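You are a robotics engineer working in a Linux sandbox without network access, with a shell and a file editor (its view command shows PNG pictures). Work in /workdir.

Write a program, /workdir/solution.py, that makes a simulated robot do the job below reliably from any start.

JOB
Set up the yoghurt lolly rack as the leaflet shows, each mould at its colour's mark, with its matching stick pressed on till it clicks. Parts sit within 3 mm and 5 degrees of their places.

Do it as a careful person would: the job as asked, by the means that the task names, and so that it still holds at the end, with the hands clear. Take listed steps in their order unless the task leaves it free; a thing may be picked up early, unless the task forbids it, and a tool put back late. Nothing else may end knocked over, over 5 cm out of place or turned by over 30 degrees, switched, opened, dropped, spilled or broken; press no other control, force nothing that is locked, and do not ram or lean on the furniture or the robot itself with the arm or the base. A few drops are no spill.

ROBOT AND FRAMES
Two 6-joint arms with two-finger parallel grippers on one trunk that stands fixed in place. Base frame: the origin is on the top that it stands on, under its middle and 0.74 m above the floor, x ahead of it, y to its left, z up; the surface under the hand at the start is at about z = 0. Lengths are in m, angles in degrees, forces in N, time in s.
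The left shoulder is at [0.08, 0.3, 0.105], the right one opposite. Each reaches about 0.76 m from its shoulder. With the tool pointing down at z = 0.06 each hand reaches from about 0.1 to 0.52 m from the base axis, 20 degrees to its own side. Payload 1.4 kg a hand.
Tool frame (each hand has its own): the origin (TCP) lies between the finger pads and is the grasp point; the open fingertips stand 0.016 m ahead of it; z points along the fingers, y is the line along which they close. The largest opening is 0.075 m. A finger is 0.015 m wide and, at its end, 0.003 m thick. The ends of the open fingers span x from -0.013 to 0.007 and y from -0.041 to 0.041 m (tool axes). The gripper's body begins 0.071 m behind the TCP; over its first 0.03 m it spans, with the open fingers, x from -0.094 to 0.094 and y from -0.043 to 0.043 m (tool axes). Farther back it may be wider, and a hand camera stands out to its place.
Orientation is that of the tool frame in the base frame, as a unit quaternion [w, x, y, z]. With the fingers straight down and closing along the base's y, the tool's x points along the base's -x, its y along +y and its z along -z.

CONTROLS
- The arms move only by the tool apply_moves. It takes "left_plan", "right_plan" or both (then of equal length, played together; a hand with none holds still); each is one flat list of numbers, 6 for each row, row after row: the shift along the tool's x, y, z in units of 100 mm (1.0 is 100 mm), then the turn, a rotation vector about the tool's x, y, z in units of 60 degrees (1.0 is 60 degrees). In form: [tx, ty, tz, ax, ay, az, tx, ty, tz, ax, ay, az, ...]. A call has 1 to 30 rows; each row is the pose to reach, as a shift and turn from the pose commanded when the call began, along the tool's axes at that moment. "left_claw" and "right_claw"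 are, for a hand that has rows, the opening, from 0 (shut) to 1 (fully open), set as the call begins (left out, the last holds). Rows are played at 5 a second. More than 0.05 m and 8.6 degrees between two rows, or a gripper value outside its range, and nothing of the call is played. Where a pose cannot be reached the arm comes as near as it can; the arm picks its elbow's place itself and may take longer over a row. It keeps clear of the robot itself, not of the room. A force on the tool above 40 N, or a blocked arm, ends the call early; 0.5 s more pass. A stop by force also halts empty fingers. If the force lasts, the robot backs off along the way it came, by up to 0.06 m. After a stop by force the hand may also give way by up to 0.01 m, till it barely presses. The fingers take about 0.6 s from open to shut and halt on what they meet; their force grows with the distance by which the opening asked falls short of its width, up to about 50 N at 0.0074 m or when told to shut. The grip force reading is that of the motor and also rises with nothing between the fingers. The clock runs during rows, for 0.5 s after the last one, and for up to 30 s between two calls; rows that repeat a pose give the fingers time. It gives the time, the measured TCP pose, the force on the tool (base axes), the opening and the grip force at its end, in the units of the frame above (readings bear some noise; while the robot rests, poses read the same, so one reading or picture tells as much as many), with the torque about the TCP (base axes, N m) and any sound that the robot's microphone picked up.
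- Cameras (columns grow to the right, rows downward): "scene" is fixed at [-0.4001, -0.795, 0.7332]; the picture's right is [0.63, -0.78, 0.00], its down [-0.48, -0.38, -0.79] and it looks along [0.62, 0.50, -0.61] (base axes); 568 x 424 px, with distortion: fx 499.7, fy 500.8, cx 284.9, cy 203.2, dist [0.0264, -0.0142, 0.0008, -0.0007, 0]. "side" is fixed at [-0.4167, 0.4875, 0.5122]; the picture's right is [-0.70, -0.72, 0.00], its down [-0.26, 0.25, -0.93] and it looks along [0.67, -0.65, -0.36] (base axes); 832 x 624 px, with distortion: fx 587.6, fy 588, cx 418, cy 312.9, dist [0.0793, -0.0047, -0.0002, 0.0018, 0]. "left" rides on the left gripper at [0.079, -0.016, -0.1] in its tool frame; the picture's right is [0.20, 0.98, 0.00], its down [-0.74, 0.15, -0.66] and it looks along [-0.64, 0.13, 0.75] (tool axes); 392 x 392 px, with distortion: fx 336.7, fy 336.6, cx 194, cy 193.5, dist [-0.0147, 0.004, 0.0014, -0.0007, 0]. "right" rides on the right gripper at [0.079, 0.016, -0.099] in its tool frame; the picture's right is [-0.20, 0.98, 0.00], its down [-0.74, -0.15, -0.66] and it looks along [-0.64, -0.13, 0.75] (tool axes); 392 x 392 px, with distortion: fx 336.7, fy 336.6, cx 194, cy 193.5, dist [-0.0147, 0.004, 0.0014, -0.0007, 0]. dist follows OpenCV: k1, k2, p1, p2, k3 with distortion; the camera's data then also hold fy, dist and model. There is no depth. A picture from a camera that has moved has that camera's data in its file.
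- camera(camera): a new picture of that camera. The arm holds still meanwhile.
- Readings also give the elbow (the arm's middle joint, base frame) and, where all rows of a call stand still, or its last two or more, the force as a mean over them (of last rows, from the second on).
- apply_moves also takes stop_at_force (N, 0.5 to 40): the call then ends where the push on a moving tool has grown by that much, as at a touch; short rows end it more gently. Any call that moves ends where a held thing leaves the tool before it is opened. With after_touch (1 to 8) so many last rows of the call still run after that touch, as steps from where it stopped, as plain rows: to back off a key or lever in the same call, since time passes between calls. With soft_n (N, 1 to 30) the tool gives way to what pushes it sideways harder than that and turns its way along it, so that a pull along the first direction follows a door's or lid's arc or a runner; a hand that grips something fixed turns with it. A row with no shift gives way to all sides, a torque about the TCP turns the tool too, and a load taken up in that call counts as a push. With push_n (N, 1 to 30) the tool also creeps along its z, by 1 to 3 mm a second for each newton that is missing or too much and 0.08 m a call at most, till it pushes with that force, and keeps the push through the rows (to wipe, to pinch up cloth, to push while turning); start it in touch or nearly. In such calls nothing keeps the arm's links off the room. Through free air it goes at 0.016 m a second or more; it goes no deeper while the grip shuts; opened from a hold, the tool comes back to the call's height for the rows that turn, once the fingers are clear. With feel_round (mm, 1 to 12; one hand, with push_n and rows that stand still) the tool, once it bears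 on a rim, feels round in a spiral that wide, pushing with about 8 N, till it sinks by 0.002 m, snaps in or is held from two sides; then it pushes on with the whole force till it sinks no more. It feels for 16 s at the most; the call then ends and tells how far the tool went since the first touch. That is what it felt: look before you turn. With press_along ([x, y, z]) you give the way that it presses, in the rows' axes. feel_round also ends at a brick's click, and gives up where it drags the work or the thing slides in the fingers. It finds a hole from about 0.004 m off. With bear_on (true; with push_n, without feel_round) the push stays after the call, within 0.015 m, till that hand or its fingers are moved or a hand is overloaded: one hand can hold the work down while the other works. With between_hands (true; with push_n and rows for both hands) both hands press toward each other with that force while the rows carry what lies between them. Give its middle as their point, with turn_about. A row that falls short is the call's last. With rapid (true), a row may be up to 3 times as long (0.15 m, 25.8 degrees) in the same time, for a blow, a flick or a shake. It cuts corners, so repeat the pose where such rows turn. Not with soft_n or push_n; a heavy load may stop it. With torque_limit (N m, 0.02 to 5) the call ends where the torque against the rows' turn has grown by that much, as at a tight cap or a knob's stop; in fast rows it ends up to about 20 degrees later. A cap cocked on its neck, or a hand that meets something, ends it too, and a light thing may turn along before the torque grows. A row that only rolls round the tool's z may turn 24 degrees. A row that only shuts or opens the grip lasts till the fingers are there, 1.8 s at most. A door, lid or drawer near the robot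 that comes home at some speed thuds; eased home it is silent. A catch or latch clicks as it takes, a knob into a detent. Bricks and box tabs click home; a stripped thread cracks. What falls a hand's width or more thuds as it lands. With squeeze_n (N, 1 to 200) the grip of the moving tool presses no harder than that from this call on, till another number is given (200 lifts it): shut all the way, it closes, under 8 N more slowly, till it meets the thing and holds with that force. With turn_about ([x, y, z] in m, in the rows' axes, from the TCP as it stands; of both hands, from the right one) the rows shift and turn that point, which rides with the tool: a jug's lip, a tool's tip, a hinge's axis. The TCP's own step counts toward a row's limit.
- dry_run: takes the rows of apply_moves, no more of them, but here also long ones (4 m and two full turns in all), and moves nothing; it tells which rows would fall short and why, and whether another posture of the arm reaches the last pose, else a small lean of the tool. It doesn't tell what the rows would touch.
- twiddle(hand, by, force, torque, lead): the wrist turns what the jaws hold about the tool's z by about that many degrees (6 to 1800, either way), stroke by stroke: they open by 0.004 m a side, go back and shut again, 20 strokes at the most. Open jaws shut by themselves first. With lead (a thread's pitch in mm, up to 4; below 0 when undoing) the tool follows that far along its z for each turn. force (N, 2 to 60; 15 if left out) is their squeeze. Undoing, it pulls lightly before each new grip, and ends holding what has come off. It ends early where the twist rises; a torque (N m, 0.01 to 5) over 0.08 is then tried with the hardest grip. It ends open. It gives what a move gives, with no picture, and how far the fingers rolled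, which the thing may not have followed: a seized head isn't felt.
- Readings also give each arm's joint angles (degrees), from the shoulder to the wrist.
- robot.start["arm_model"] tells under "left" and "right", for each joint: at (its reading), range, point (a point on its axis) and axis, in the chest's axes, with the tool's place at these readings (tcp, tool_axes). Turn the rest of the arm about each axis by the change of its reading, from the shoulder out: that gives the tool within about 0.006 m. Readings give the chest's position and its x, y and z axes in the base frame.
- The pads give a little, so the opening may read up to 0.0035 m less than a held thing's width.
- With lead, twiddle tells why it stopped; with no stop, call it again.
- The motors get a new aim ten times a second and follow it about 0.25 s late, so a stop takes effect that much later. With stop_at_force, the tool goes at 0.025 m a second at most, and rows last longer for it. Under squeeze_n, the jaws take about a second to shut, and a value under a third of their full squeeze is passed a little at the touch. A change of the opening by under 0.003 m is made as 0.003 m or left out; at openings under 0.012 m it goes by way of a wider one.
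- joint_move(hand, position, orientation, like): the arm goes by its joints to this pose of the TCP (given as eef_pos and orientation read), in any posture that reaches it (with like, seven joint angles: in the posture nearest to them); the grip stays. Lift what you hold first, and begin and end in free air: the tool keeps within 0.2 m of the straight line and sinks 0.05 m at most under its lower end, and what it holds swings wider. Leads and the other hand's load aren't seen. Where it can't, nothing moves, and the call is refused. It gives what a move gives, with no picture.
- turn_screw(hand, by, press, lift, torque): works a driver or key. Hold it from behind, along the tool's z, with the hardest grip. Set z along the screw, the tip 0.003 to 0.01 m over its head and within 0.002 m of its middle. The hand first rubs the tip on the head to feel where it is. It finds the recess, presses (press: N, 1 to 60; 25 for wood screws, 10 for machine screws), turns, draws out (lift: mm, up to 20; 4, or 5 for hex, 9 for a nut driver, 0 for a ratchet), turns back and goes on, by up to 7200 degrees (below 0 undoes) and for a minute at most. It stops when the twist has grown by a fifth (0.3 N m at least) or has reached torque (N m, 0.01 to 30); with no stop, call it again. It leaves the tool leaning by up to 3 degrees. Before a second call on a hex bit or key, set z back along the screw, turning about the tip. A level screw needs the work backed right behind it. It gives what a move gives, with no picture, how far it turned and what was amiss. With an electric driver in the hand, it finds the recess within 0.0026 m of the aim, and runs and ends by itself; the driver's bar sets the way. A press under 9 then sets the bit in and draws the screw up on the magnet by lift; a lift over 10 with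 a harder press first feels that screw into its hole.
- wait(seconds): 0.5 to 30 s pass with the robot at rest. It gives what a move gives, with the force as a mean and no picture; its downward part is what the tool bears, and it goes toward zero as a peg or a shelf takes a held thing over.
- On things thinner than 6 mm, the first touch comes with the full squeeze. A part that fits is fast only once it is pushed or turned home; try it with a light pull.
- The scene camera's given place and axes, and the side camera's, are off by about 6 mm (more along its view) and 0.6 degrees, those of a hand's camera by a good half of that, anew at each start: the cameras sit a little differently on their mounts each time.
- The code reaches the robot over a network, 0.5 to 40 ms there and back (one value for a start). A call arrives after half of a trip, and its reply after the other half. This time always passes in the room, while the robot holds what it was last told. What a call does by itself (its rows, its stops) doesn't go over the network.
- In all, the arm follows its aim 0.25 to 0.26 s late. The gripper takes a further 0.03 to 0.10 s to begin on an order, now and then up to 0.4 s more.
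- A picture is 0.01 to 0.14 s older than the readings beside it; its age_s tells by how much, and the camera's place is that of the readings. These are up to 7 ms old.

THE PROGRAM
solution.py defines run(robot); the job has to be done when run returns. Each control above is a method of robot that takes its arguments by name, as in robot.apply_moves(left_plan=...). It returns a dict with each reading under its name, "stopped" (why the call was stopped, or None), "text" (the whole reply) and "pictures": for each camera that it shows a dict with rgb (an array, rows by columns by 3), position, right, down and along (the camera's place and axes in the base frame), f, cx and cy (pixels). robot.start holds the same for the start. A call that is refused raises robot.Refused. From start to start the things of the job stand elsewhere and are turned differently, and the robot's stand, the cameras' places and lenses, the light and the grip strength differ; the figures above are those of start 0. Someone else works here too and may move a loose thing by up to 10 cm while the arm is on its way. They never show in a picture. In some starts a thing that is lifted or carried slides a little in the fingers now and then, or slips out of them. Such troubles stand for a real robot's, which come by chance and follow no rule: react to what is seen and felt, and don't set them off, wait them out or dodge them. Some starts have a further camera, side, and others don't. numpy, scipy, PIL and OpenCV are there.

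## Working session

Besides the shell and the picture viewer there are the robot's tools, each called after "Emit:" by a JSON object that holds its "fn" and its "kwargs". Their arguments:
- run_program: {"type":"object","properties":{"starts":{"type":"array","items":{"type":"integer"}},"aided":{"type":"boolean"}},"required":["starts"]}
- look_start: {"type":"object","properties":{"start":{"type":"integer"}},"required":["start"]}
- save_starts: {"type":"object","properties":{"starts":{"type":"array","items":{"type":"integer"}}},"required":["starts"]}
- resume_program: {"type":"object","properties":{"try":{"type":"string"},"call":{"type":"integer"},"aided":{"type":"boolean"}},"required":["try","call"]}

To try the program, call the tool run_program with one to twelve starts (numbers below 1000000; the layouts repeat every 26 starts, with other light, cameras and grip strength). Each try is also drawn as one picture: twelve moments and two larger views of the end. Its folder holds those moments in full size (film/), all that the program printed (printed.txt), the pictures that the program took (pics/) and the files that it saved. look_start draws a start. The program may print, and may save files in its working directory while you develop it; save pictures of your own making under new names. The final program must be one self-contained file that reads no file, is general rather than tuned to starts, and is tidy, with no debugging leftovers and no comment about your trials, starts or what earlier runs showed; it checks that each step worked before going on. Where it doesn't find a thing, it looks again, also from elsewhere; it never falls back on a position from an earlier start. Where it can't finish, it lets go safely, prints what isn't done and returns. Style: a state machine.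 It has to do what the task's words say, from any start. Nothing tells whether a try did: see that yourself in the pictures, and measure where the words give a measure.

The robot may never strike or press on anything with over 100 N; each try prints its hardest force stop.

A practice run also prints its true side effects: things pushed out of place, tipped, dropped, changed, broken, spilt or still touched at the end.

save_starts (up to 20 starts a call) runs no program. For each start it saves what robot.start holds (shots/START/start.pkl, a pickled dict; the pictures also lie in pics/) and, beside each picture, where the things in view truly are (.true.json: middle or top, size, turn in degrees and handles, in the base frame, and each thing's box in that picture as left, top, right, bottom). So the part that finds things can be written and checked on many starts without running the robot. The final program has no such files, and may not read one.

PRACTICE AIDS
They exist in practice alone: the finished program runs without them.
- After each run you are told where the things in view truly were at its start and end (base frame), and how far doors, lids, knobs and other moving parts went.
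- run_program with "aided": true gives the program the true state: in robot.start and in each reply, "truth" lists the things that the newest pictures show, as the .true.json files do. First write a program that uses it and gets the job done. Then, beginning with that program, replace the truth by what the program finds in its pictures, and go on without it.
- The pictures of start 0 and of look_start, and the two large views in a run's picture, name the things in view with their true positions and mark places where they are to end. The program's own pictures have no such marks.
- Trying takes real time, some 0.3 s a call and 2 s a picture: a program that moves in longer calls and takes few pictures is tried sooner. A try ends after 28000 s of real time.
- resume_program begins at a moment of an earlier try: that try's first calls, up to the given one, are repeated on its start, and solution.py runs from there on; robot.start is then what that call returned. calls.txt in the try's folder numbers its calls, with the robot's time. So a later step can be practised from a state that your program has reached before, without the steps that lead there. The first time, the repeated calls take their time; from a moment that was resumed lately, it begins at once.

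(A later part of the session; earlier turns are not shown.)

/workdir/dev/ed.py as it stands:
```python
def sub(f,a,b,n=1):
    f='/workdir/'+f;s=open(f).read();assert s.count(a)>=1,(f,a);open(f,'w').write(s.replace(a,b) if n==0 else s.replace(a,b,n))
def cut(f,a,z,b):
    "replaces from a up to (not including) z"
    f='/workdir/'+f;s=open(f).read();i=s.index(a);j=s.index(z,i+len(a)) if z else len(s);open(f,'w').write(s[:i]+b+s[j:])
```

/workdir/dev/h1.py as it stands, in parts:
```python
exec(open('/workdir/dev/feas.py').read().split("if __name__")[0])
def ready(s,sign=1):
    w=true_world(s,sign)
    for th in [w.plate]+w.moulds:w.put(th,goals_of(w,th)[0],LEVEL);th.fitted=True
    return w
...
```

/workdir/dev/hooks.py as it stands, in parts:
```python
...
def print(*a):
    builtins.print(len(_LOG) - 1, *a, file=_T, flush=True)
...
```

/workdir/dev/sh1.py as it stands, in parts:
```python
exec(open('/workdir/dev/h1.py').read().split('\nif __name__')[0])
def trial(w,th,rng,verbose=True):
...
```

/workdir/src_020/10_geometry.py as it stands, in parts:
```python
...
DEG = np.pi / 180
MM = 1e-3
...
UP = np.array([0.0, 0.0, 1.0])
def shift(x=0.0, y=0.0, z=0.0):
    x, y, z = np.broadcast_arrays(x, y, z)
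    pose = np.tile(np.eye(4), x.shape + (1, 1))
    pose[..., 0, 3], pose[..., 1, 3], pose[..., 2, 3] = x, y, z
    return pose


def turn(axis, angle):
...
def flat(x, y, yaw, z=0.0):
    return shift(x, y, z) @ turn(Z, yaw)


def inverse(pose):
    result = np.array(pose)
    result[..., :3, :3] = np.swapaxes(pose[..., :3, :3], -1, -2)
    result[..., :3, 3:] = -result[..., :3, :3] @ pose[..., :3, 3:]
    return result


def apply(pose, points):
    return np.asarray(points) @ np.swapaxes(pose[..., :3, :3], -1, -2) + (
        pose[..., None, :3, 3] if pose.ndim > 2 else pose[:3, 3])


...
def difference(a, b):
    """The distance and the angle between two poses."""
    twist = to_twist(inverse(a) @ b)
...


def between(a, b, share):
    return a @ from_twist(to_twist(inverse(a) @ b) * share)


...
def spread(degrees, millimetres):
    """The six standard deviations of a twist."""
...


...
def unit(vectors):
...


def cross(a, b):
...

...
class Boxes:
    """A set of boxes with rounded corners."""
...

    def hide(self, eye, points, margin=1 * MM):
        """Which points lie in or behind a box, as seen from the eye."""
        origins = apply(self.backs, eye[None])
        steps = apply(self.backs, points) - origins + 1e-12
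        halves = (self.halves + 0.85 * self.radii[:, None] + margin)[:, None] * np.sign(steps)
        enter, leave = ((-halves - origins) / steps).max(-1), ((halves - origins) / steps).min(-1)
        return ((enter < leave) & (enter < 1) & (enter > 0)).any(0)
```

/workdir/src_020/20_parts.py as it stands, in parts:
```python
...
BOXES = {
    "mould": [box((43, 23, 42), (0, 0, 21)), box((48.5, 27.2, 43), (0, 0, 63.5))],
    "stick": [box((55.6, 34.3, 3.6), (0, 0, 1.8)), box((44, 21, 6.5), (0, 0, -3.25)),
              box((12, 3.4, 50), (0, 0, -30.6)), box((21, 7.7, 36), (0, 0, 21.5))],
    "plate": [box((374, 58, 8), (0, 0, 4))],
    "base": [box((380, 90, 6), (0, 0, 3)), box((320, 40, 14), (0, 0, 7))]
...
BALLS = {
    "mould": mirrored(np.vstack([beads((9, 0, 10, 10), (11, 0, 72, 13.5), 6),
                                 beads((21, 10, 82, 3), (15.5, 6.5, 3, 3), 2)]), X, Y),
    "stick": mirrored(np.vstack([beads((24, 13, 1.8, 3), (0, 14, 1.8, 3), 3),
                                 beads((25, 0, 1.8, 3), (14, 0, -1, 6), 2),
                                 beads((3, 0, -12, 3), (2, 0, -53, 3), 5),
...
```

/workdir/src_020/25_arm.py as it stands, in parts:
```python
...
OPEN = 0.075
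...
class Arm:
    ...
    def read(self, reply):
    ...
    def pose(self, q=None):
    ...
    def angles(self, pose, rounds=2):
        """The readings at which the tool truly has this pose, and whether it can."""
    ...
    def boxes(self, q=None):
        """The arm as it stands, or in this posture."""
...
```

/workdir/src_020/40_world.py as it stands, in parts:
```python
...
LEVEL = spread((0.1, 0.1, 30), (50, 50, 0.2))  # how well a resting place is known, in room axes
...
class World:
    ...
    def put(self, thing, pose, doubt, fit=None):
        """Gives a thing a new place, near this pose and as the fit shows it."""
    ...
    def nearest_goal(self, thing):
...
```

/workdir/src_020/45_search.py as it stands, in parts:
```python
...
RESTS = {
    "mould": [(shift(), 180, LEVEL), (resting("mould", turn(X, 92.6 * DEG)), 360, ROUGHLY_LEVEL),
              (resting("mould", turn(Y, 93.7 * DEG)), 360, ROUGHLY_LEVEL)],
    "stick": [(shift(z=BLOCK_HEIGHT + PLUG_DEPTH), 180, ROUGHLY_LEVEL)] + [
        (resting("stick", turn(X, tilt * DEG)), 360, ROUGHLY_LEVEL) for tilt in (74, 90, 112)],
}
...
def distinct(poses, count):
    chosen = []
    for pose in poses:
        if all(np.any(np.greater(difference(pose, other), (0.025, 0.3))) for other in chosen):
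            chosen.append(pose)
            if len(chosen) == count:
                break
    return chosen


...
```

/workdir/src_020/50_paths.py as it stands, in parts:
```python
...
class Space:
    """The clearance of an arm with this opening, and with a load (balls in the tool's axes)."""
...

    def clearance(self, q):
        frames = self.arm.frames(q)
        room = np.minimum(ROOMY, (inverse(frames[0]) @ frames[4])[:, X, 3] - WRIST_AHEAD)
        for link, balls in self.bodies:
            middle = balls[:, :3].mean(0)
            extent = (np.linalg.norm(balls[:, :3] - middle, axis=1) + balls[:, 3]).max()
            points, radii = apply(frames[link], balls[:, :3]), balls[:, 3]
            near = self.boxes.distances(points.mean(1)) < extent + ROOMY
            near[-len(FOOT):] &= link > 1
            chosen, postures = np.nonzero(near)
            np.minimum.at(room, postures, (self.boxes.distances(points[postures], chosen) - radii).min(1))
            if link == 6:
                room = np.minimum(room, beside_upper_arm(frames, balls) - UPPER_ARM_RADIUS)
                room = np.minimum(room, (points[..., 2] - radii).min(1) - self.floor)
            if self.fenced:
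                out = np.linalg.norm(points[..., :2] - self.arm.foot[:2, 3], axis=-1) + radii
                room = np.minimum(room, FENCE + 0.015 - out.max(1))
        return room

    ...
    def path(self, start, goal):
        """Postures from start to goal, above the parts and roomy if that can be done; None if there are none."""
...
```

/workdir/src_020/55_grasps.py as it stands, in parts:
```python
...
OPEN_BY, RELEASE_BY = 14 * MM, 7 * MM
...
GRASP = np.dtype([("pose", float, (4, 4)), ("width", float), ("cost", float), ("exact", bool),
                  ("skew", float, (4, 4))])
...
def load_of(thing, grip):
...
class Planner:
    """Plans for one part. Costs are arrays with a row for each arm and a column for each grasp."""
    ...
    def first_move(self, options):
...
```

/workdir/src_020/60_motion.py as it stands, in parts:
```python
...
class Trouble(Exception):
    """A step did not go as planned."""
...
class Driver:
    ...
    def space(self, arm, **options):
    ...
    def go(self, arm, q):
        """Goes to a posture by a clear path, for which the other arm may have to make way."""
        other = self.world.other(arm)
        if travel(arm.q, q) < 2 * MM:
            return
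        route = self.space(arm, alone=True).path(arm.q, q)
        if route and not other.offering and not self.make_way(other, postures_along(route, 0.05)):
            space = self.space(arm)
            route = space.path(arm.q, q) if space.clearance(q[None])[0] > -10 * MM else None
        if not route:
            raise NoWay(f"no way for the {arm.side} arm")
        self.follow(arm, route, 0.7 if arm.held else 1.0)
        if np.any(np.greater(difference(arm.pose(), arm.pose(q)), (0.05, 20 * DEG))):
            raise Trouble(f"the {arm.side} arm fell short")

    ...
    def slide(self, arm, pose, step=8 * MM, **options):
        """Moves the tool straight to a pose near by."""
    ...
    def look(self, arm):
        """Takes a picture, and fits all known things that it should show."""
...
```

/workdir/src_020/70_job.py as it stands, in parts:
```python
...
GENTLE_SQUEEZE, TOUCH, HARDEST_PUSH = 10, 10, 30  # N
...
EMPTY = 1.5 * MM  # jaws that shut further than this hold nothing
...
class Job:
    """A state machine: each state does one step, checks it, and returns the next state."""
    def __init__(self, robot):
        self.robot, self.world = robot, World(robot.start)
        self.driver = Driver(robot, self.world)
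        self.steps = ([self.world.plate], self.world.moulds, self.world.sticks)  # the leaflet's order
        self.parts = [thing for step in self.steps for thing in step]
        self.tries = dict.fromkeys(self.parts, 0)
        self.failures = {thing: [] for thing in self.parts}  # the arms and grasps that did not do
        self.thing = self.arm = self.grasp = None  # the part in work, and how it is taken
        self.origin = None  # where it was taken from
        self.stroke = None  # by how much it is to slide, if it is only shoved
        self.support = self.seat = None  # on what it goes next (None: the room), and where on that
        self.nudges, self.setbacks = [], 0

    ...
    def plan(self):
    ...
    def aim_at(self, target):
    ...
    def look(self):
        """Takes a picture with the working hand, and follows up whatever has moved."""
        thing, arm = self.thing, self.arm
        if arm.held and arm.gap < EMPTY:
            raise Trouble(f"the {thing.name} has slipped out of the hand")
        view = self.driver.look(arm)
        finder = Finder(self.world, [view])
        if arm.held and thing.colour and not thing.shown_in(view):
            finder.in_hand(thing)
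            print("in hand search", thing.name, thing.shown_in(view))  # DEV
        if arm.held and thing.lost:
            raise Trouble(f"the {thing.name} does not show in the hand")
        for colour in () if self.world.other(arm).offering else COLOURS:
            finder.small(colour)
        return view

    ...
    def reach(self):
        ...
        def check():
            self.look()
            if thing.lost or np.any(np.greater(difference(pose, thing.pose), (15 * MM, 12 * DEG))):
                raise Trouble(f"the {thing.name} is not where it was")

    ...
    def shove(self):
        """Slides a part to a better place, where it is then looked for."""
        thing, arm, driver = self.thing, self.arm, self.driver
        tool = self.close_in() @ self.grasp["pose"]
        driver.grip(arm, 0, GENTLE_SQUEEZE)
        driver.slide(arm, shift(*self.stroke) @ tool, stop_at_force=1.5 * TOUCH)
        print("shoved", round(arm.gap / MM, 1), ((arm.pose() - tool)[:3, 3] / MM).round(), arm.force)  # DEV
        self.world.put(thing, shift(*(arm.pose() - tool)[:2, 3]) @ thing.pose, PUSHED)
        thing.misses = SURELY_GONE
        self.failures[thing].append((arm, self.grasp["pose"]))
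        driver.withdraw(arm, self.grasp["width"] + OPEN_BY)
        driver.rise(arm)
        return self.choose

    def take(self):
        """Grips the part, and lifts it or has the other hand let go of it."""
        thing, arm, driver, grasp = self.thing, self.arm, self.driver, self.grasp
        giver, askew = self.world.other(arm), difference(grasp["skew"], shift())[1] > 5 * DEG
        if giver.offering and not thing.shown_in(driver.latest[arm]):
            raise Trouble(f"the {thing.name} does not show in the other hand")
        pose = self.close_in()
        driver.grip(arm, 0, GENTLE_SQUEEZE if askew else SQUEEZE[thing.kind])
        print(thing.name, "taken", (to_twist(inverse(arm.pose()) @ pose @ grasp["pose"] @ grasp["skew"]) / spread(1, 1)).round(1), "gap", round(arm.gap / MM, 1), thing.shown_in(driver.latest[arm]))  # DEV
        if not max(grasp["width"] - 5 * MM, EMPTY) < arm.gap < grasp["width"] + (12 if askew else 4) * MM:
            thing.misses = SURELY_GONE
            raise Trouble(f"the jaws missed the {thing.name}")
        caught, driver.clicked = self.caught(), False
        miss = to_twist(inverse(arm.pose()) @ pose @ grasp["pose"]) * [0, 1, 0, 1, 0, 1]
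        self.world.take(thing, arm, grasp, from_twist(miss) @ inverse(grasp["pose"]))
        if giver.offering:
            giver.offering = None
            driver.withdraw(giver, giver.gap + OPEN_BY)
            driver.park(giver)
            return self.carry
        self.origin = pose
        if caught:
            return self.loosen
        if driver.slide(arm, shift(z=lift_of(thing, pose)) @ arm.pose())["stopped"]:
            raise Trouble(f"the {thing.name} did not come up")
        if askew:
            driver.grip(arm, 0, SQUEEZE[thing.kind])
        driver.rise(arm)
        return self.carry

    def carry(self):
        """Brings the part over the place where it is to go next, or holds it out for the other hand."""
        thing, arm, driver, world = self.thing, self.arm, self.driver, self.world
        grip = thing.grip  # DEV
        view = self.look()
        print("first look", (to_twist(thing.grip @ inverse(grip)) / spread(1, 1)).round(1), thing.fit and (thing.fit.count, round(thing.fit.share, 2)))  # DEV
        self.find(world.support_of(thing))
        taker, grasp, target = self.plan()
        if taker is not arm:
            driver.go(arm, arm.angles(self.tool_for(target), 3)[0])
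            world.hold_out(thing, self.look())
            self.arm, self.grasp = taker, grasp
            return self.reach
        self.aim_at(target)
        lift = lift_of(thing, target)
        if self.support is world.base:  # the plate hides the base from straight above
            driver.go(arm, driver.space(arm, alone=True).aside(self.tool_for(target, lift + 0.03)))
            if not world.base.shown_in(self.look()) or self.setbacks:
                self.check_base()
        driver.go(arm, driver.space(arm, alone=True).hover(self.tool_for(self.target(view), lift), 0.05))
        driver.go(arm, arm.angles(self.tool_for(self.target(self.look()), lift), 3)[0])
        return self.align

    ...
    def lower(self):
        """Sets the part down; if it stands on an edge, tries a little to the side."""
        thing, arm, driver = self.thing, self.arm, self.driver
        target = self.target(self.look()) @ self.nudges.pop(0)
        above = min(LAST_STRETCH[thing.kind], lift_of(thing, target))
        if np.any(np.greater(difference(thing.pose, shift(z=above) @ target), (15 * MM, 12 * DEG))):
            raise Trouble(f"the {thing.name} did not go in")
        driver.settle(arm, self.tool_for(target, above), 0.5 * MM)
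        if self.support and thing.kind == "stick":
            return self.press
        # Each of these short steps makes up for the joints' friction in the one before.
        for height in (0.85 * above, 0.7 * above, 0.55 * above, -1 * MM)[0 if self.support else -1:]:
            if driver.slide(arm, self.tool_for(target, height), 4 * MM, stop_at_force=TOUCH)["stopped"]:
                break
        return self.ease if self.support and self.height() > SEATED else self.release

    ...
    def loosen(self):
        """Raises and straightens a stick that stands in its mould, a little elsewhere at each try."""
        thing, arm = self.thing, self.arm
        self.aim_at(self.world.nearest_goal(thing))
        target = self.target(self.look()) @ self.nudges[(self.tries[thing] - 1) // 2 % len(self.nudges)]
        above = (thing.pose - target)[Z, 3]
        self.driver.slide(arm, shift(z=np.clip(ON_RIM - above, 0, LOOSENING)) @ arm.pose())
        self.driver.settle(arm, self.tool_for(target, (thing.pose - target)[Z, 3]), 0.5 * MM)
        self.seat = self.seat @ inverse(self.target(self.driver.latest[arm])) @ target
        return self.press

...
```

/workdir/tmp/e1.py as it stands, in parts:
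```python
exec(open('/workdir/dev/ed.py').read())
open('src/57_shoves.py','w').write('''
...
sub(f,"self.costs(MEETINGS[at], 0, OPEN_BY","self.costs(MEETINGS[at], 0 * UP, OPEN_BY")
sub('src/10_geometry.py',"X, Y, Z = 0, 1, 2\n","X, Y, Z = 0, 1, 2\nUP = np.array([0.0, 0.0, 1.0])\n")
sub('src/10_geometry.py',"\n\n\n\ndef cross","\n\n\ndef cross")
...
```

```bash
cd /workdir && cat > src/57_shoves.py <<'EOF'


# --------------------------------------------------------------------------
# A part that no grasp can take where it lies is dragged or pushed a little way.
# --------------------------------------------------------------------------

FINGERTIP = 12 * MM  # along the tool's z
PAD = np.array([(x, 0, z) for x in (-6, -1, 4) for z in (13, 9, 5, 1)]) * MM
STROKES = np.array([apply(turn(Z, angle * DEG), (length * MM, 0, 0))
                    for angle in range(0, 360, 10) for length in (25, 45, 70)])


def middle_of(thing):
    return apply(thing.pose, BALLS[thing.kind][:, :3]).mean(0)


def poses_near(world, thing, arm, random, count=15000):
    """Poses of the tool that the arm has room for, with the fingertips near a part."""
    outward = np.arctan2(*(middle_of(thing) - arm.foot[:3, 3])[1::-1])
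    yaws, leans, rolls = random.uniform((-50, 0, -180), (50, 80, 180), (count, 3)).T * DEG
    tools = (shift(*random.normal(middle_of(thing), (0.025, 0.025, 0.008), (count, 3)).T) @ turn(Z, outward + yaws)
             @ turn(Y, np.pi - leans) @ turn(Z, rolls) @ shift(z=-FINGERTIP))
    q, possible = arm.angles(tools, 1)
    return tools[possible][Space(world, arm, 0, but=[thing], alone=True).clearance(q[possible]) > 2 * MM]


def grasps_from(poses, widths, costs):
    choice = np.zeros(len(poses), GRASP)
    choice["pose"], choice["width"], choice["cost"], choice["skew"] = poses, widths, costs, shift()
    return choice


def pinches(kind, poses):
    """Grasps near these poses in a part's axes; the more of the pads it covers, the cheaper."""
    ends = [apply(poses, PAD + (0, y, 0)).reshape(-1, 3) for y in (-OPEN / 2, OPEN / 2)]
    enter, leave = Boxes(BOXES[kind]).crossings(*ends, -1 * MM).reshape(2, -1, len(poses), len(PAD))
    met = (enter < leave) & (enter < 1) & (leave > 0)
    first, last = enter.min((0, 2), where=met, initial=1), leave.max((0, 2), where=met, initial=0)
    bite, skew = met.any(0).mean(1), np.arccos(np.abs(poses[:, :3, Y]).max(1))
    choice = grasps_from(poses @ shift(y=(first + last - 1) * OPEN / 2), np.ceil((last - first) * 15) * OPEN / 15,
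                         skew / (15 * DEG) + 6 * (1 - bite))
    return choice[(bite > 0.4) & (first > 0) & (last < 1)]


def pokes(kind, poses):
    """Grasps of nothing, for those of these poses that have the fingertips close beside a part."""
    distances = Boxes(BOXES[kind]).distances((poses @ shift(z=FINGERTIP))[:, :3, 3]).min(0)
    return grasps_from(poses, 0, 3)[(distances > 5 * MM) & (distances < 16 * MM)]


def rough_grasps(world, thing, random):
    """Pinches and pokes that there is room for. Each round searches near the best of the last."""
    poses = inverse(thing.pose) @ np.vstack([poses_near(world, thing, arm, random) for arm in world.arms])
    found = np.zeros(0, GRASP)
    for _ in range(4 if len(poses) else 0):
        x, y, z, *offsets = (random.normal(size=(5000, 6)) * spread((4, 4, 7), 6)).T
        tried = np.resize(poses, (len(x), 4, 4)) @ shift(*offsets) @ turn(X, x) @ turn(Y, y) @ turn(Z, z)
        choice = np.r_[pinches(thing.kind, tried), pokes(thing.kind, tried[:1500])]
        planner = Planner(world, thing, choice=choice)
        found = np.r_[found, choice[np.isfinite(planner.costs(thing.pose, 0 * UP, OPEN_BY, planner.fees)).any(0)]]
        best = found[np.argsort(found["cost"] + 9 * (found["width"] == 0))[:30]]["pose"]
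        poses = np.vstack([np.repeat(best, 8, 0), random.permutation(poses)[:100]])
    return found


def useful_strokes(world, thing):
    """The strokes that slide a part freely to an easier reach or into the open, and what each gains."""
    room, balls = Boxes(world.boxes([thing])), load_of(thing, thing.pose)
    spots = middle_of(thing) + np.vstack([0 * UP, STROKES])
    reach = np.min([np.linalg.norm(spots - arm.foot[:3, 3], axis=1) for arm in world.arms], 0)
    merits = (np.minimum(room.distances(spots).min(0), 0.11) - np.maximum(np.abs(reach - 0.38), 0.1)
              - 0.15 * np.linalg.norm(spots - world.base.pose[:3, 3], axis=1))
    for stroke, gain in zip(STROKES, merits[1:] - merits[0]):
        gaps = [(room.distances(balls[:, :3] + share * stroke) - balls[:, 3]).min() for share in np.linspace(0, 1, 5)]
        if gain > 0 and min(gaps) > min(gaps[0] - 1 * MM, 5 * MM):
            yield stroke, gain


def plan_shove(world, thing, failures):
    """The best way to shift a part: its cost, the arm, the grasp and the stroke."""
    choice = rough_grasps(world, thing, np.random.default_rng(len(failures)))
    planner, part, options = Planner(world, thing, failures, choice), Boxes(thing.boxes()), []
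    tips = (thing.pose @ choice["pose"] @ shift(z=FINGERTIP))[:, :3, 3]
    for stroke, gain in useful_strokes(world, thing) if len(choice) else ():
        way = unit(stroke)
        enter, leave = part.crossings(tips, tips + 20 * MM * way, 0)
        meeting = ((enter < leave) & (enter > 0) & (enter < 1)).any(0)
        off_centre = np.where(meeting, np.abs(cross(middle_of(thing) - tips, way)[:, Z]), np.inf)
        costs = planner.fees + np.where(choice["width"], 0, off_centre / 0.01) - gain / 0.02
        costs[costs > np.sort(costs.min(0))[:150].max()] = np.inf
        costs = planner.costs(thing.pose, stroke, OPEN_BY, costs)
        options.append((planner.costs(shift(*stroke) @ thing.pose, 0 * UP, OPEN_BY, costs), stroke))
    return planner.first_move(options) if options else (np.inf,)
EOF
cat > tmp/e2.py <<'EOF'
exec(open('/workdir/dev/ed.py').read())
cut('src/10_geometry.py','    def hide(self, eye',None,'''    def crossings(self, starts, ends, margin):
        """Where segments enter and leave each box, as shares of their lengths."""
        origins = apply(self.backs, starts)
        steps = apply(self.backs, ends) - origins + 1e-12
        halves = (self.halves + 0.85 * self.radii[:, None] + margin)[:, None] * np.sign(steps)
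        return np.array([((-halves - origins) / steps).max(-1), ((halves - origins) / steps).min(-1)])

    def hide(self, eye, points, margin=1 * MM):
        """Which points lie in or behind a box, as seen from the eye."""
        enter, leave = self.crossings(eye[None], points, margin)
        return ((enter < leave) & (enter < 1) & (enter > 0)).any(0)
''')
sub('src/50_paths.py','''    def clearance(self, q):
        frames''','''    def clearance(self, q):
        if len(q) > 800:
            return np.concatenate([self.clearance(half) for half in np.array_split(q, 2)])
        frames''')
f='src/70_job.py'
sub(f,'''        if not max(grasp["width"] - 5 * MM, EMPTY) < arm.gap < grasp["width"] + (12 if askew else 4) * MM:
''','''        least, most = (0, grasp["width"] + 12 * MM) if askew else grasp["width"] + np.array([-5, 4]) * MM
        if not max(least, EMPTY) < arm.gap < most:
''')
sub(f,'''        driver.slide(arm, shift(*self.stroke) @ tool, stop_at_force=1.5 * TOUCH)
''','''        if arm.gap > EMPTY or not self.grasp["width"]:
            driver.slide(arm, shift(*self.stroke) @ tool, stop_at_force=1.5 * TOUCH)
''')
sub(f,'''        self.stroke = None  # by how much it is to slide, if it is only shoved
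''','''        self.stroke = None  # by how much it is to slide, if it is only shoved
        self.planned_grip = None  # how it sat in the hand when its way was planned
''')
sub(f,'''            raise Trouble(f"the {thing.name} does not show in the hand")
''','''            raise Trouble(f"the {thing.name} does not show in the hand")
        if arm.held and self.planned_grip is not None and exceeds(self.planned_grip, thing.grip, 15 * MM, 12 * DEG):
            raise Trouble(f"the {thing.name} has turned in the hand")
''')
sub(f,'''        grip = thing.grip  # DEV
        view = self.look()
''','''        grip = thing.grip  # DEV
        self.planned_grip = None
        view = self.look()
''')
sub(f,'''        taker, grasp, target = self.plan()
''','''        taker, grasp, target = self.plan()
        self.planned_grip = thing.grip
''')
sub(f,'''        self.aim_at(self.world.nearest_goal(thing))
        target = self.target(self.look())''','''        self.planned_grip = None
        self.aim_at(self.world.nearest_goal(thing))
        target = self.target(self.look())''')
sub(f,'''np.any(np.greater(difference(pose, thing.pose), (15 * MM, 12 * DEG)))''','''exceeds(pose, thing.pose, 15 * MM, 12 * DEG)''')
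sub(f,'''np.any(np.greater(difference(thing.pose, shift(z=above) @ target), (15 * MM, 12 * DEG)))''','''exceeds(thing.pose, shift(z=above) @ target, 15 * MM, 12 * DEG)''')
sub('src/60_motion.py','''np.any(np.greater(difference(arm.pose(), arm.pose(q)), (0.05, 20 * DEG)))''','''exceeds(arm.pose(), arm.pose(q), 0.05, 20 * DEG)''')
sub('src/45_search.py','''np.any(np.greater(difference(pose, other), (0.025, 0.3)))''','''exceeds(pose, other, 0.025, 0.3)''')
sub('src/10_geometry.py','''def between(a, b, share):''','''def exceeds(a, b, distance, angle):
    """Whether two poses differ by more than this distance or this angle."""
    return np.any(np.greater(difference(a, b), (distance, angle)))


def between(a, b, share):''')
EOF
python tmp/e2.py; sh b.sh | grep -v "unused local"
cat > dev/sh2.py <<'EOF'
exec(open('/workdir/dev/h1.py').read().split('\nif __name__')[0])
import resource
rss=lambda:resource.getrusage(resource.RUSAGE_SELF).ru_maxrss//1024
def one(w,th,k=0):
    t0=time.time();cost,*m=plan_shove(w,th,[(w.arms[0],shift(z=9)@turn(X,1))]*k)
    if not np.isfinite(cost):print('NONE',rss());return
    arm,g,d=m;a=th.pose@g['pose'];f=arm.foot[:2,3];sk=np.arccos(np.abs(g['pose'][:3,1]).max())/DEG
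    print('%.1f r%.3f d%s lean%.0f w%.0f skew%.0f bite%.2f tip%s close%s (%.0fs %dMB)'%(cost,np.linalg.norm(th.pose[:2,3]-f),(d[:2]*1000).round(),np.arccos(-a[2,2])/DEG,g['width']*1000,sk,1-(g['cost']-sk/15)/6,(apply(g['pose'],(0,0,.012))*1000).round(),g['pose'][:3,1].round(1),time.time()-t0,rss()),flush=True)
w=ready(11);th=min(w.sticks,key=lambda t:np.linalg.norm(t.pose[:2,3]-[.7,-.51]));one(w,th);one(w,th,1)
th=min(w.sticks,key=lambda t:np.linalg.norm(t.pose[:2,3]-[.756,-.24]));one(w,th);one(w,th,1)
for xy,yaw,r in(((.759,-.228),-129,3),((.77,-.237),-131,1),((.785,-.247),-132,1)):
    w.put(th,flat(*xy,yaw*DEG)@RESTS['stick'][r][0],LEVEL);one(w,th)
for s,kind,xy,yaws in((14,'mould',(.5,-.76),(120,300)),(3,'stick',(.739,-.505),(0,60,120,180))):
    for yaw in yaws:
        w=ready(s);th=w.sticks[0] if kind=='stick' else w.moulds[0];th.fitted=False
        w.put(th,flat(*xy,yaw*DEG)@RESTS[kind][1][0],LEVEL);print(s,yaw,end=' ');one(w,th)
EOF
python dev/sh2.py
```

```text
unused globals ['SLOT', 'UPRIGHT', '_', '_JOB', 'os']
unused members []
unknown self attrs []
5.0 r0.666 d[-34. -29.] lean58 w10 skew32 bite0.50 tip[-4.  1. 35.] close[ 0.1  0.8 -0.5] (4s 93MB)
4.3 r0.666 d[-54. -45.] lean55 w10 skew35 bite0.75 tip[-4. -1. 30.] close[ 0.1  0.8 -0.6] (4s 93MB)
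0.7 r0.693 d[-69. -12.] lean49 w55 skew32 bite1.00 tip[ 5.  1. 15.] close[-0.5 -0.1  0.8] (5s 95MB)
0.2 r0.693 d[-69. -12.] lean49 w55 skew31 bite1.00 tip[ 7.  1. 15.] close[-0.5 -0.2  0.9] (5s 97MB)
2.9 r0.698 d[-34. -29.] lean54 w35 skew37 bite0.92 tip[8. 5. 0.] close[-0.8  0.3  0.5] (5s 97MB)
3.2 r0.708 d[-25.   0.] lean52 w20 skew41 bite1.00 tip[-5. -3. 31.] close[-0.6  0.7  0.2] (5s 97MB)
2.1 r0.722 d[-16.  19.] lean64 w20 skew40 bite1.00 tip[-2. -2. 32.] close[-0.5  0.8  0.4] (5s 97MB)
14 120 -2.2 r0.628 d[-24.  66.] lean50 w50 skew23 bite1.00 tip[-0.  3. 21.] close[ 0.9 -0.3  0.3] (7s 97MB)
14 300 -2.1 r0.648 d[-24.  66.] lean49 w55 skew23 bite1.00 tip[-0.  6. 66.] close[-0.9 -0.3 -0.3] (7s 97MB)
3 0 -0.5 r0.711 d[-61. -35.] lean60 w15 skew33 bite1.00 tip[ 2. -1. 26.] close[0.5 0.8 0.2] (6s 107MB)
3 60 1.1 r0.717 d[-54. -45.] lean49 w15 skew32 bite0.75 tip[-18.   6.   0.] close[-0.1  0.5  0.9] (6s 107MB)
3 120 2.2 r0.714 d[-54. -45.] lean52 w20 skew34 bite0.67 tip[16.  7. -1.] close[-0.1  0.5  0.8] (6s 113MB)
3 180 0.1 r0.707 d[-69. -12.] lean57 w10 skew10 bite0.75 tip[18.  8. -1.] close[-0.2  0.   1. ] (6s 113MB)
```

```bash
cd /workdir && cat > tmp/e2.py <<'EOF'
exec(open('/workdir/dev/ed.py').read())
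sub('src/57_shoves.py','''    first, last = enter.min((0, 2), where=met, initial=1), leave.max((0, 2), where=met, initial=0)
    bite, skew = met.any(0).mean(1), np.arccos(np.abs(poses[:, :3, Y]).max(1))
''','''    enter, leave = enter.min(0, where=met, initial=1), leave.max(0, where=met, initial=0)
    first, last = enter.min(1), leave.max(1)
    bite = np.mean(met.any(0) & (leave - enter > (last - first - 12 * MM / OPEN)[:, None]), 1)
    skew = np.arccos(np.abs(poses[:, :3, Y]).max(1))
''')
sub('src/60_motion.py','''        route = self.space(arm, alone=True).path(arm.q, q)
''','''        space = self.space(arm, alone=True)
        if space.clearance(q[None])[0] < 0: print("goal clearance", space.clearance(q[None]) / MM)  # DEV
        route = space.path(arm.q, q) if space.clearance(q[None])[0] > -5 * MM else None
''')
EOF
python tmp/e2.py; python dev/sh2.py
cat > dev/xshove.py <<'EOF'


def _choose(self):
    w = self.world
    far = [t for t in w.sticks if t.place and t.pose[Z, 3] < 0.04 and self.tries[t] < 8 and
           (t.missing or np.linalg.norm(t.pose[:2, 3] - w.arms[1].foot[:2, 3]) > 0.57)]
    if not far:
        return self.finish
    self.thing = far[0]; self.tries[self.thing] = max(self.tries[self.thing], 3) + 1
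    return self.locate
def _plan(self):
    price, *move = plan_shove(self.world, self.thing, self.failures[self.thing])
    if not np.isfinite(price):
        raise Trouble('no shove')
    g = move[1]; self.stroke = move[2]; sk = np.arccos(np.abs(g['pose'][:3, 1]).max()) / DEG
    print('plan %.1f' % price, self.thing.name, (self.thing.pose[:3, 3] / MM).round(), 'w %.0f skew %.0f bite %.2f' % (g['width'] / MM, sk, 1 - (g['cost'] - sk / 15) / 6), 'tip', (apply(g['pose'], (0, 0, .012)) / MM).round(), g['pose'][:3, 1].round(1), (self.stroke / MM).round())
    return move
_choose.__name__ = 'choose'; Job.choose = _choose; Job.plan = _plan
EOF
python build.py dev/snap.py dev/xshove.py dev/hooks.py
```

```text
4.5 r0.666 d[-54. -45.] lean55 w10 skew35 bite0.50 tip[-5.  1. 34.] close[ 0.2  0.8 -0.5] (4s 94MB)
4.3 r0.666 d[-54. -45.] lean55 w10 skew35 bite0.75 tip[-4. -1. 30.] close[ 0.1  0.8 -0.6] (4s 94MB)
5.2 r0.693 d[-69. -12.] lean48 w20 skew28 bite0.42 tip[-0. -3. 34.] close[-0.9  0.3  0.3] (5s 94MB)
3.8 r0.693 d[-69. -12.] lean47 w25 skew27 bite0.42 tip[-0. -1. 26.] close[-0.9  0.3  0.4] (4s 94MB)
6.1 r0.698 d[-23.   9.] lean67 w10 skew34 bite0.67 tip[ -6.  -4. -24.] close[-0.5  0.8  0.2] (4s 95MB)
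3.2 r0.708 d[-22.  12.] lean54 w20 skew40 bite0.92 tip[-3. -2. 29.] close[-0.6  0.8  0.2] (5s 95MB)
3.2 r0.722 d[-22.  12.] lean52 w15 skew36 bite0.83 tip[-3. -2. 30.] close[ 0.6 -0.8  0. ] (5s 95MB)
14 120 0.2 r0.628 d[-24.  66.] lean49 w50 skew24 bite0.67 tip[-1.  2. 18.] close[ 0.9 -0.2  0.4] (6s 95MB)
14 300 1.1 r0.648 d[-69.  12.] lean49 w60 skew26 bite0.75 tip[ 3.  2. 37.] close[-0.9 -0.2 -0.4] (6s 95MB)
3 0 -0.5 r0.711 d[-61. -35.] lean60 w15 skew32 bite1.00 tip[ 2. -1. 30.] close[0.5 0.8 0.2] (5s 109MB)
3 60 1.9 r0.717 d[-61. -35.] lean50 w15 skew33 bite0.58 tip[-17.   8.  -1.] close[0.  0.6 0.8] (5s 109MB)
3 120 2.7 r0.714 d[-66. -24.] lean54 w15 skew35 bite0.58 tip[22.  8.  1.] close[-0.1  0.6  0.8] (5s 109MB)
3 180 0.0 r0.707 d[-66. -24.] lean57 w10 skew15 bite0.75 tip[21.  5. -0.] close[-0.2  0.2  1. ] (6s 109MB)
```

Emit:
{"fn": "run_program", "kwargs": {"starts": [11,37,63,13], "aided": true}}

```text
start 11: the program ran to its end; ended at 351 s after 177 calls; force stops 0; side effects: none; picture: runs/021_start11/film.png
truly, at the start (base frame, m): rack base middle [0.264, -0.268, 0.033], turned 119.0 degrees; slotted plate middle [0.442, -0.134, 0.018], turned -38.0 degrees; lolly mould middle [0.006, 0.139, 0.043], turned -24.0 degrees; lolly mould middle [0.113, 0.138, 0.043], turned -165.0 degrees; lolly mould middle [0.104, -0.07, 0.043], turned -136.0 degrees; lolly mould middle [0.174, -0.021, 0.043], turned 110.0 degrees; lolly mould middle [0.276, 0.155, 0.043], turned 40.0 degrees; lolly stick middle [0.576, -0.378, 0.055], turned -45.0 degrees; lolly stick middle [0.507, -0.456, 0.053], turned -60.0 degrees; lolly stick middle [0.698, -0.508, 0.018], turned -59.0 degrees; lolly stick middle [0.494, -0.594, 0.018], turned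 -141.0 degrees; lolly stick middle [0.756, -0.24, 0.018], turned -127.0 degrees; plate rest middle [0.442, -0.134, 0.007], turned -38.0 degrees; stick block middle [0.608, -0.41, 0.028], turned -45.0 degrees; leaflet middle [0.566, 0.018, 0.133], turned -48.0 degrees
truly, at the end (base frame, m): rack base middle [0.264, -0.268, 0.033], turned 119.0 degrees; slotted plate middle [0.442, -0.134, 0.018], turned -38.0 degrees; lolly mould middle [0.006, 0.139, 0.043], turned -24.0 degrees; lolly mould middle [0.113, 0.138, 0.043], turned -165.0 degrees; lolly mould middle [0.104, -0.07, 0.043], turned -136.0 degrees; lolly mould middle [0.174, -0.021, 0.043], turned 110.0 degrees; lolly mould middle [0.276, 0.155, 0.043], turned 40.0 degrees; lolly stick middle [0.576, -0.378, 0.055], turned -45.0 degrees; lolly stick middle [0.485, -0.552, 0.028], turned 78.0 degrees; lolly stick middle [0.542, -0.589, 0.021], turned -38.0 degrees; lolly stick middle [0.486, -0.594, 0.021], turned -141.0 degrees; lolly stick middle [0.706, -0.255, 0.014], turned -124.0 degrees; plate rest middle [0.442, -0.134, 0.007], turned -38.0 degrees; stick block middle [0.608, -0.41, 0.028], turned -45.0 degrees
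fitted 0 calls 178 wall 353 cpu 77

start 37: the program ran to its end; ended at 335 s after 178 calls; force stops 0; side effects: none; picture: runs/021_start37/film.png
truly, at the start (base frame, m): rack base middle [0.264, -0.268, 0.033], turned 119.0 degrees; slotted plate middle [0.442, -0.134, 0.018], turned -38.0 degrees; lolly mould middle [0.006, 0.139, 0.043], turned -24.0 degrees; lolly mould middle [0.113, 0.138, 0.043], turned -165.0 degrees; lolly mould middle [0.104, -0.07, 0.043], turned -136.0 degrees; lolly mould middle [0.174, -0.021, 0.043], turned 110.0 degrees; lolly mould middle [0.276, 0.155, 0.043], turned 40.0 degrees; lolly stick middle [0.576, -0.378, 0.055], turned -45.0 degrees; lolly stick middle [0.507, -0.456, 0.053], turned -60.0 degrees; lolly stick middle [0.698, -0.508, 0.018], turned -59.0 degrees; lolly stick middle [0.494, -0.594, 0.018], turned -141.0 degrees; lolly stick middle [0.756, -0.24, 0.018], turned -127.0 degrees; plate rest middle [0.442, -0.134, 0.007], turned -38.0 degrees; stick block middle [0.608, -0.41, 0.028], turned -45.0 degrees; leaflet middle [0.566, 0.018, 0.133], turned -48.0 degrees
truly, at the end (base frame, m): rack base middle [0.264, -0.268, 0.033], turned 119.0 degrees; slotted plate middle [0.442, -0.134, 0.018], turned -38.0 degrees; lolly mould middle [0.006, 0.139, 0.043], turned -24.0 degrees; lolly mould middle [0.113, 0.138, 0.043], turned -165.0 degrees; lolly mould middle [0.104, -0.07, 0.043], turned -136.0 degrees; lolly mould middle [0.174, -0.021, 0.043], turned 110.0 degrees; lolly mould middle [0.276, 0.155, 0.043], turned 40.0 degrees; lolly stick middle [0.576, -0.378, 0.055], turned -45.0 degrees; lolly stick middle [0.444, -0.481, 0.014], turned 1.0 degrees; lolly stick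 middle [0.543, -0.581, 0.021], turned -43.0 degrees; lolly stick middle [0.494, -0.594, 0.018], turned -141.0 degrees; lolly stick middle [0.622, -0.264, 0.021], turned -111.0 degrees; plate rest middle [0.442, -0.134, 0.007], turned -38.0 degrees; stick block middle [0.608, -0.41, 0.028], turned -45.0 degrees
fitted 0 calls 179 wall 346 cpu 75

start 63: the program ran to its end; ended at 152 s after 72 calls; force stops 0; side effects: none; picture: runs/021_start63/film.png
truly, at the start (base frame, m): rack base middle [0.264, -0.268, 0.033], turned 119.0 degrees; slotted plate middle [0.442, -0.134, 0.018], turned -38.0 degrees; lolly mould middle [0.006, 0.139, 0.043], turned -24.0 degrees; lolly mould middle [0.113, 0.138, 0.043], turned -165.0 degrees; lolly mould middle [0.104, -0.07, 0.043], turned -136.0 degrees; lolly mould middle [0.174, -0.021, 0.043], turned 110.0 degrees; lolly mould middle [0.276, 0.155, 0.043], turned 40.0 degrees; lolly stick middle [0.576, -0.378, 0.055], turned -45.0 degrees; lolly stick middle [0.507, -0.456, 0.053], turned -60.0 degrees; lolly stick middle [0.698, -0.508, 0.018], turned -59.0 degrees; lolly stick middle [0.494, -0.594, 0.018], turned -141.0 degrees; lolly stick middle [0.756, -0.24, 0.018], turned -127.0 degrees; plate rest middle [0.442, -0.134, 0.007], turned -38.0 degrees; stick block middle [0.608, -0.41, 0.028], turned -45.0 degrees; leaflet middle [0.566, 0.018, 0.133], turned -48.0 degrees
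truly, at the end (base frame, m): rack base middle [0.264, -0.268, 0.033], turned 119.0 degrees; slotted plate middle [0.442, -0.134, 0.018], turned -38.0 degrees; lolly mould middle [0.006, 0.139, 0.043], turned -24.0 degrees; lolly mould middle [0.113, 0.138, 0.043], turned -165.0 degrees; lolly mould middle [0.104, -0.07, 0.043], turned -136.0 degrees; lolly mould middle [0.174, -0.021, 0.043], turned 110.0 degrees; lolly mould middle [0.276, 0.155, 0.043], turned 40.0 degrees; lolly stick middle [0.576, -0.378, 0.055], turned -45.0 degrees; lolly stick middle [0.507, -0.456, 0.053], turned -60.0 degrees; lolly stick middle [0.698, -0.508, 0.018], turned -59.0 degrees; lolly stick middle [0.494, -0.594, 0.018], turned -141.0 degrees; lolly stick middle [0.779, -0.224, 0.021], turned -141.0 degrees; plate rest middle [0.442, -0.134, 0.007], turned -38.0 degrees; stick block middle [0.608, -0.41, 0.028], turned -45.0 degrees
fitted 0 calls 73 wall 160 cpu 35

start 13: the program ran to its end; ended at 215 s after 98 calls; force stops 0; side effects: none; picture: runs/021_start13/film.png
truly, at the start (base frame, m): rack base middle [0.381, -0.207, 0.033], turned -46.0 degrees; slotted plate middle [0.49, -0.131, 0.018], turned -45.0 degrees; lolly mould middle [0.017, -0.172, 0.043], turned 0.0 degrees; lolly mould middle [0.114, 0.163, 0.043], turned -51.0 degrees; lolly mould middle [0.108, -0.067, 0.043], turned 6.0 degrees; lolly mould middle [0.212, -0.02, 0.043], turned -168.0 degrees; lolly mould middle [0.257, 0.025, 0.043], turned -66.0 degrees; lolly stick middle [0.576, -0.378, 0.055], turned -45.0 degrees; lolly stick middle [0.351, -0.424, 0.018], turned -116.0 degrees; lolly stick middle [0.667, -0.465, 0.054], turned -157.0 degrees; lolly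 stick middle [0.578, -0.542, 0.018], turned -103.0 degrees; lolly stick middle [0.722, -0.272, 0.018], turned -136.0 degrees; leaflet middle [0.564, 0.029, 0.133], turned -43.0 degrees; stick block middle [0.608, -0.41, 0.028], turned -45.0 degrees
truly, at the end (base frame, m): rack base middle [0.381, -0.207, 0.033], turned -46.0 degrees; slotted plate middle [0.473, -0.12, 0.018], turned -47.0 degrees; lolly mould middle [0.017, -0.172, 0.043], turned 0.0 degrees; lolly mould middle [0.114, 0.163, 0.043], turned -51.0 degrees; lolly mould middle [0.108, -0.067, 0.043], turned 6.0 degrees; lolly mould middle [0.212, -0.02, 0.043], turned -168.0 degrees; lolly mould middle [0.257, 0.025, 0.043], turned -66.0 degrees; lolly stick middle [0.576, -0.378, 0.055], turned -45.0 degrees; lolly stick middle [0.351, -0.424, 0.018], turned -116.0 degrees; lolly stick middle [0.667, -0.465, 0.054], turned -157.0 degrees; lolly stick middle [0.578, -0.542, 0.018], turned -103.0 degrees; lolly stick middle [0.651, -0.267, 0.021], turned -159.0 degrees; plate rest middle [0.49, -0.131, 0.007], turned -45.0 degrees; stick block middle [0.608, -0.41, 0.028], turned -45.0 degrees; leaflet middle [0.564, 0.029, 0.133], turned -43.0 degrees
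fitted 0 calls 99 wall 224 cpu 47
```

```bash
cd /workdir && for r in runs/021_start*; do echo $r; grep -v " > \|^[0-9]* found \(pink\|orange\|yellow\|brown\|blue\) mould" $r/trace.txt | awk '$1>24' | cut -c1-150; done
```

```text
runs/021_start11
26 plan 8.5 yellow stick [ 693. -508.   16.] w 10 skew 38 bite 0.42 tip [-7.  1. 34.] [ 0.4  0.8 -0.5] [-35. -61.   0.]
38 shoved 0.0 [-35. -56.   0.] [ 2.  -2.  -0.7]
45 found orange stick [ 0.475 -0.55   0.024] up -0.48 moved 106
45 found yellow stick [ 0.675 -0.531  0.015] up 0.28 moved 37
45 plan 0.7 yellow stick [ 675. -531.   15.] w 15 skew 33 bite 1.00 tip [ 6. -3. 30.] [0.5 0.8 0.3] [-54. -45.   0.]
55 shoved 7.7 [-52. -46.  -1.] [ 1.1 -0.8  0. ]
60 plan -0.0 yellow stick [ 616. -565.   15.] w 10 skew 9 bite 0.83 tip [-20.   2.  -2.] [ 0.1  0.1 -1. ] [-29. -34.   0.]
71 shoved 9.5 [-26. -32.  -1.] [1.1 1.3 3.3]
78 found yellow stick [ 0.595 -0.608  0.016] up -0.38 moved 11
78 plan 0.8 yellow stick [ 595. -608.   16.] w 15 skew 22 bite 0.83 tip [-16.   7.  -0.] [ 0.4  0.1 -0.9] [-39.  22.   0.]
89 shoved 9.1 [-37.  20.   0.] [ 2.7 -0.6  1.6]
96 plan 1.9 yellow stick [ 564. -591.   16.] w 10 skew 7 bite 0.92 tip [-16.   5.  -1.] [ 0.1 -0.1 -1. ] [-25.   0.   0.]
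99 followed yellow stick [-4.3 -2.5  3.9 -2.8  3.7  2.2] 0.97 0.96
106 shoved 9.6 [-22.   1.   1.] [ 1.7 -0.8  0.8]
109 plan 4.9 blue stick [ 747. -232.   16.] w 20 skew 29 bite 0.42 tip [ 2. -0. 33.] [-0.9  0.4  0.3] [-69. -12.   0.]
120 shoved 0.0 [-0.  1. -3.] [ 1.9 -0.3  0.2]
125 plan 5.5 blue stick [ 751. -223.   15.] w 0 skew 43 bite 0.98 tip [15. 18. 16.] [-0.7  0.7 -0.1] [  9. -23.   0.]
128 followed blue stick [12.8 -8.4  0.3  0.5  1.7 -0.5] 0.65 0.86
128 reach: the blue stick is not where it was
131 plan 4.3 blue stick [ 751. -224.   17.] w 0 skew 45 bite 1.00 tip [ 0. 23. 18.] [-0.7  0.7  0.1] [  9. -23.   0.]
140 shoved 0.0 [ 11. -23.   3.] [-0.4  0.7 -0.7]
147 found blue stick [ 0.759 -0.232  0.016] up 0.29 moved 14
147 plan 3.0 blue stick [ 759. -232.   16.] w 20 skew 40 bite 0.92 tip [-4. -3. 29.] [-0.6  0.8  0.2] [-22.  12.   0.]
157 shoved 7.5 [-17.  11.   2.] [ 2.5 -0.9  2.2]
162 plan 2.7 blue stick [ 740. -233.   14.] w 15 skew 37 bite 0.83 tip [-1. -1. 29.] [ 0.6 -0.8  0.1] [-42. -15.   0.]
172 shoved 14.2 [-42. -15.   2.] [3.6 0.3 0.8]
177 Not done: plate, pink mould, orange mould, yellow mould, brown mould, blue mould, pink stick, orange stick, yellow stick, brown stick, blue stick
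runs/021_start13
32 found pink stick [ 0.568 -0.386  0.063] up 1.00 None
36 found blue stick [ 0.707 -0.274  0.016] up -0.01 None
36 plan 3.1 blue stick [ 707. -274.   16.] w 55 skew 21 bite 0.67 tip [ 4.  0. 16.] [-0.3 -0.2  0.9] [-25.   0.   0.]
46 shoved 51.7 [-25.   1.  -1.] [2.4 0.3 1.7]
51 plan 3.4 blue stick [ 683. -273.   17.] w 15 skew 19 bite 0.92 tip [-18.   6.  -2.] [-0.3 -0.1  0.9] [-22. -13.   0.]
60 shoved 9.2 [-22. -11.  -2.] [3.  0.2 1.5]
65 plan 1.4 blue stick [ 656. -274.   11.] w 10 skew 6 bite 0.83 tip [-24.   7.  -1.] [-0.  -0.1  1. ] [-22.  12.   0.]
74 shoved 9.4 [-22.  12.  -1.] [ 2.5 -0.2 -0.2]
79 followed plate [ 0.  -0.  -3.1 -4.1 -5.5  0. ] 0.92 0.94
79 plan 4.6 blue stick [ 637. -263.   11.] w 15 skew 11 bite 1.00 tip [-21.   3.  -1.] [-0.2  0.1  1. ] [ 13. -22.   0.]
91 shoved 9.2 [ 13. -19.   2.] [-2.3 -0.2 -0.1]
96 followed plate [  0.   -0.    0.3 -15.5  -0.7   0. ] 0.38 0.98
96 locate: no shove
98 Not done: plate, pink mould, orange mould, yellow mould, brown mould, blue mould, pink stick, orange stick, yellow stick, brown stick, blue stick
runs/021_start37
30 plan 9.1 yellow stick [ 693. -510.   15.] w 0 skew 37 bite 0.91 tip [26.  1. 29.] [ 0.1  0.8 -0.6] [-22.  12.   0.]
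42 shoved 0.0 [-22.  13.  -4.] [ 3.1 -1.4 -0.5]
49 found yellow stick [ 0.683 -0.509  0.014] up -0.37 moved 18
49 plan 1.6 yellow stick [ 683. -509.   14.] w 15 skew 24 bite 0.83 tip [22.  5. -2.] [-0.2  0.4 -0.9] [-45. -54.   0.]
60 shoved 3.1 [-34. -48.  12.] [0.6 2.9 3.1]
65 plan 2.6 yellow stick [ 663. -549.   16.] w 10 skew 6 bite 0.58 tip [-17.  11.  -1.] [-0.   0.1 -1. ] [-35. -61.   0.]
75 shoved 9.6 [-33. -55.   0.] [ 2.3 -1.3  3.5]
80 plan 0.2 yellow stick [ 628. -597.   15.] w 15 skew 16 bite 0.92 tip [-19.   3.  -2.] [ 0.2  0.2 -1. ] [-39. -23.   0.]
90 shoved 9.9 [-29. -20.   6.] [2.7 0.2 2.7]
95 plan 0.3 yellow stick [ 596. -614.   12.] w 15 skew 16 bite 0.92 tip [19.  6. -1.] [-0.3  0.1 -1. ] [-66.  24.   0.]
106 shoved 9.4 [-62.  21.   3.] [ 1.2 -1.2  1.3]
109 plan 4.6 blue stick [ 747. -243.   14.] w 0 skew 41 bite 0.95 tip [-18.  16.  15.] [-0.7  0.8 -0.1] [ -0. -25.   0.]
120 shoved 0.0 [  1. -24.   3.] [-2.4 -0.2 -0.5]
127 found blue stick [ 0.75  -0.247  0.014] up 0.29 moved 21
127 plan 4.1 blue stick [ 750. -247.   14.] w 20 skew 44 bite 0.92 tip [-3. -2. 28.] [-0.7  0.7  0.1] [-25.   0.   0.]
137 shoved 15.1 [-25.   0.  -2.] [2.3 0.2 0.3]
142 plan 2.1 blue stick [ 728. -247.   12.] w 20 skew 24 bite 0.58 tip [-2. -3. 28.] [-0.9  0.4  0.1] [-69. -12.   0.]
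153 shoved 19.5 [-69. -13.  -3.] [ 2.  -0.2  0.8]
160 found blue stick [ 0.652 -0.254  0.015] up -0.38 moved 9
160 plan -0.1 blue stick [ 652. -254.   15.] w 10 skew 8 bite 1.00 tip [20.  4. -2.] [ 0.1 -0.   1. ] [-42. -15.   0.]
171 shoved 9.4 [-37. -14.   1.] [3.  0.4 2.1]
176 locate: no shove
178 Not done: plate, pink mould, orange mould, yellow mould, brown mould, blue mould, pink stick, orange stick, yellow stick, brown stick, blue stick
runs/021_start63
26 locate: no shove
26 locate: no shove
26 locate: no shove
26 locate: no shove
26 locate: no shove
26 plan 6.7 blue stick [ 750. -231.   14.] w 15 skew 35 bite 0.42 tip [ 5.  2. 30.] [-0.8  0.6  0.1] [-69. -12.   0.]
35 shoved 0.0 [-0. -0. -1.] [-1.3 -0.8  0.2]
40 plan 5.3 blue stick [ 754. -226.   14.] w 0 skew 45 bite 1.00 tip [11. 18. 16.] [-0.7  0.7 -0.3] [  4. -25.   0.]
50 shoved 0.0 [  4. -22.  -1.] [-0.2  0.4  0.2]
54 locate: the right arm fell short
56 locate: no shove
56 plan 6.7 blue stick [ 760. -230.   12.] w 0 skew 44 bite 0.99 tip [ 4. 19. 10.] [ 0.6 -0.7  0.4] [ -9. -23.   0.]
67 shove: the hand met something on its way to the blue stick
72 Not done: plate, pink mould, orange mould, yellow mould, brown mould, blue mould, pink stick, orange stick, yellow stick, brown stick, blue stick
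```

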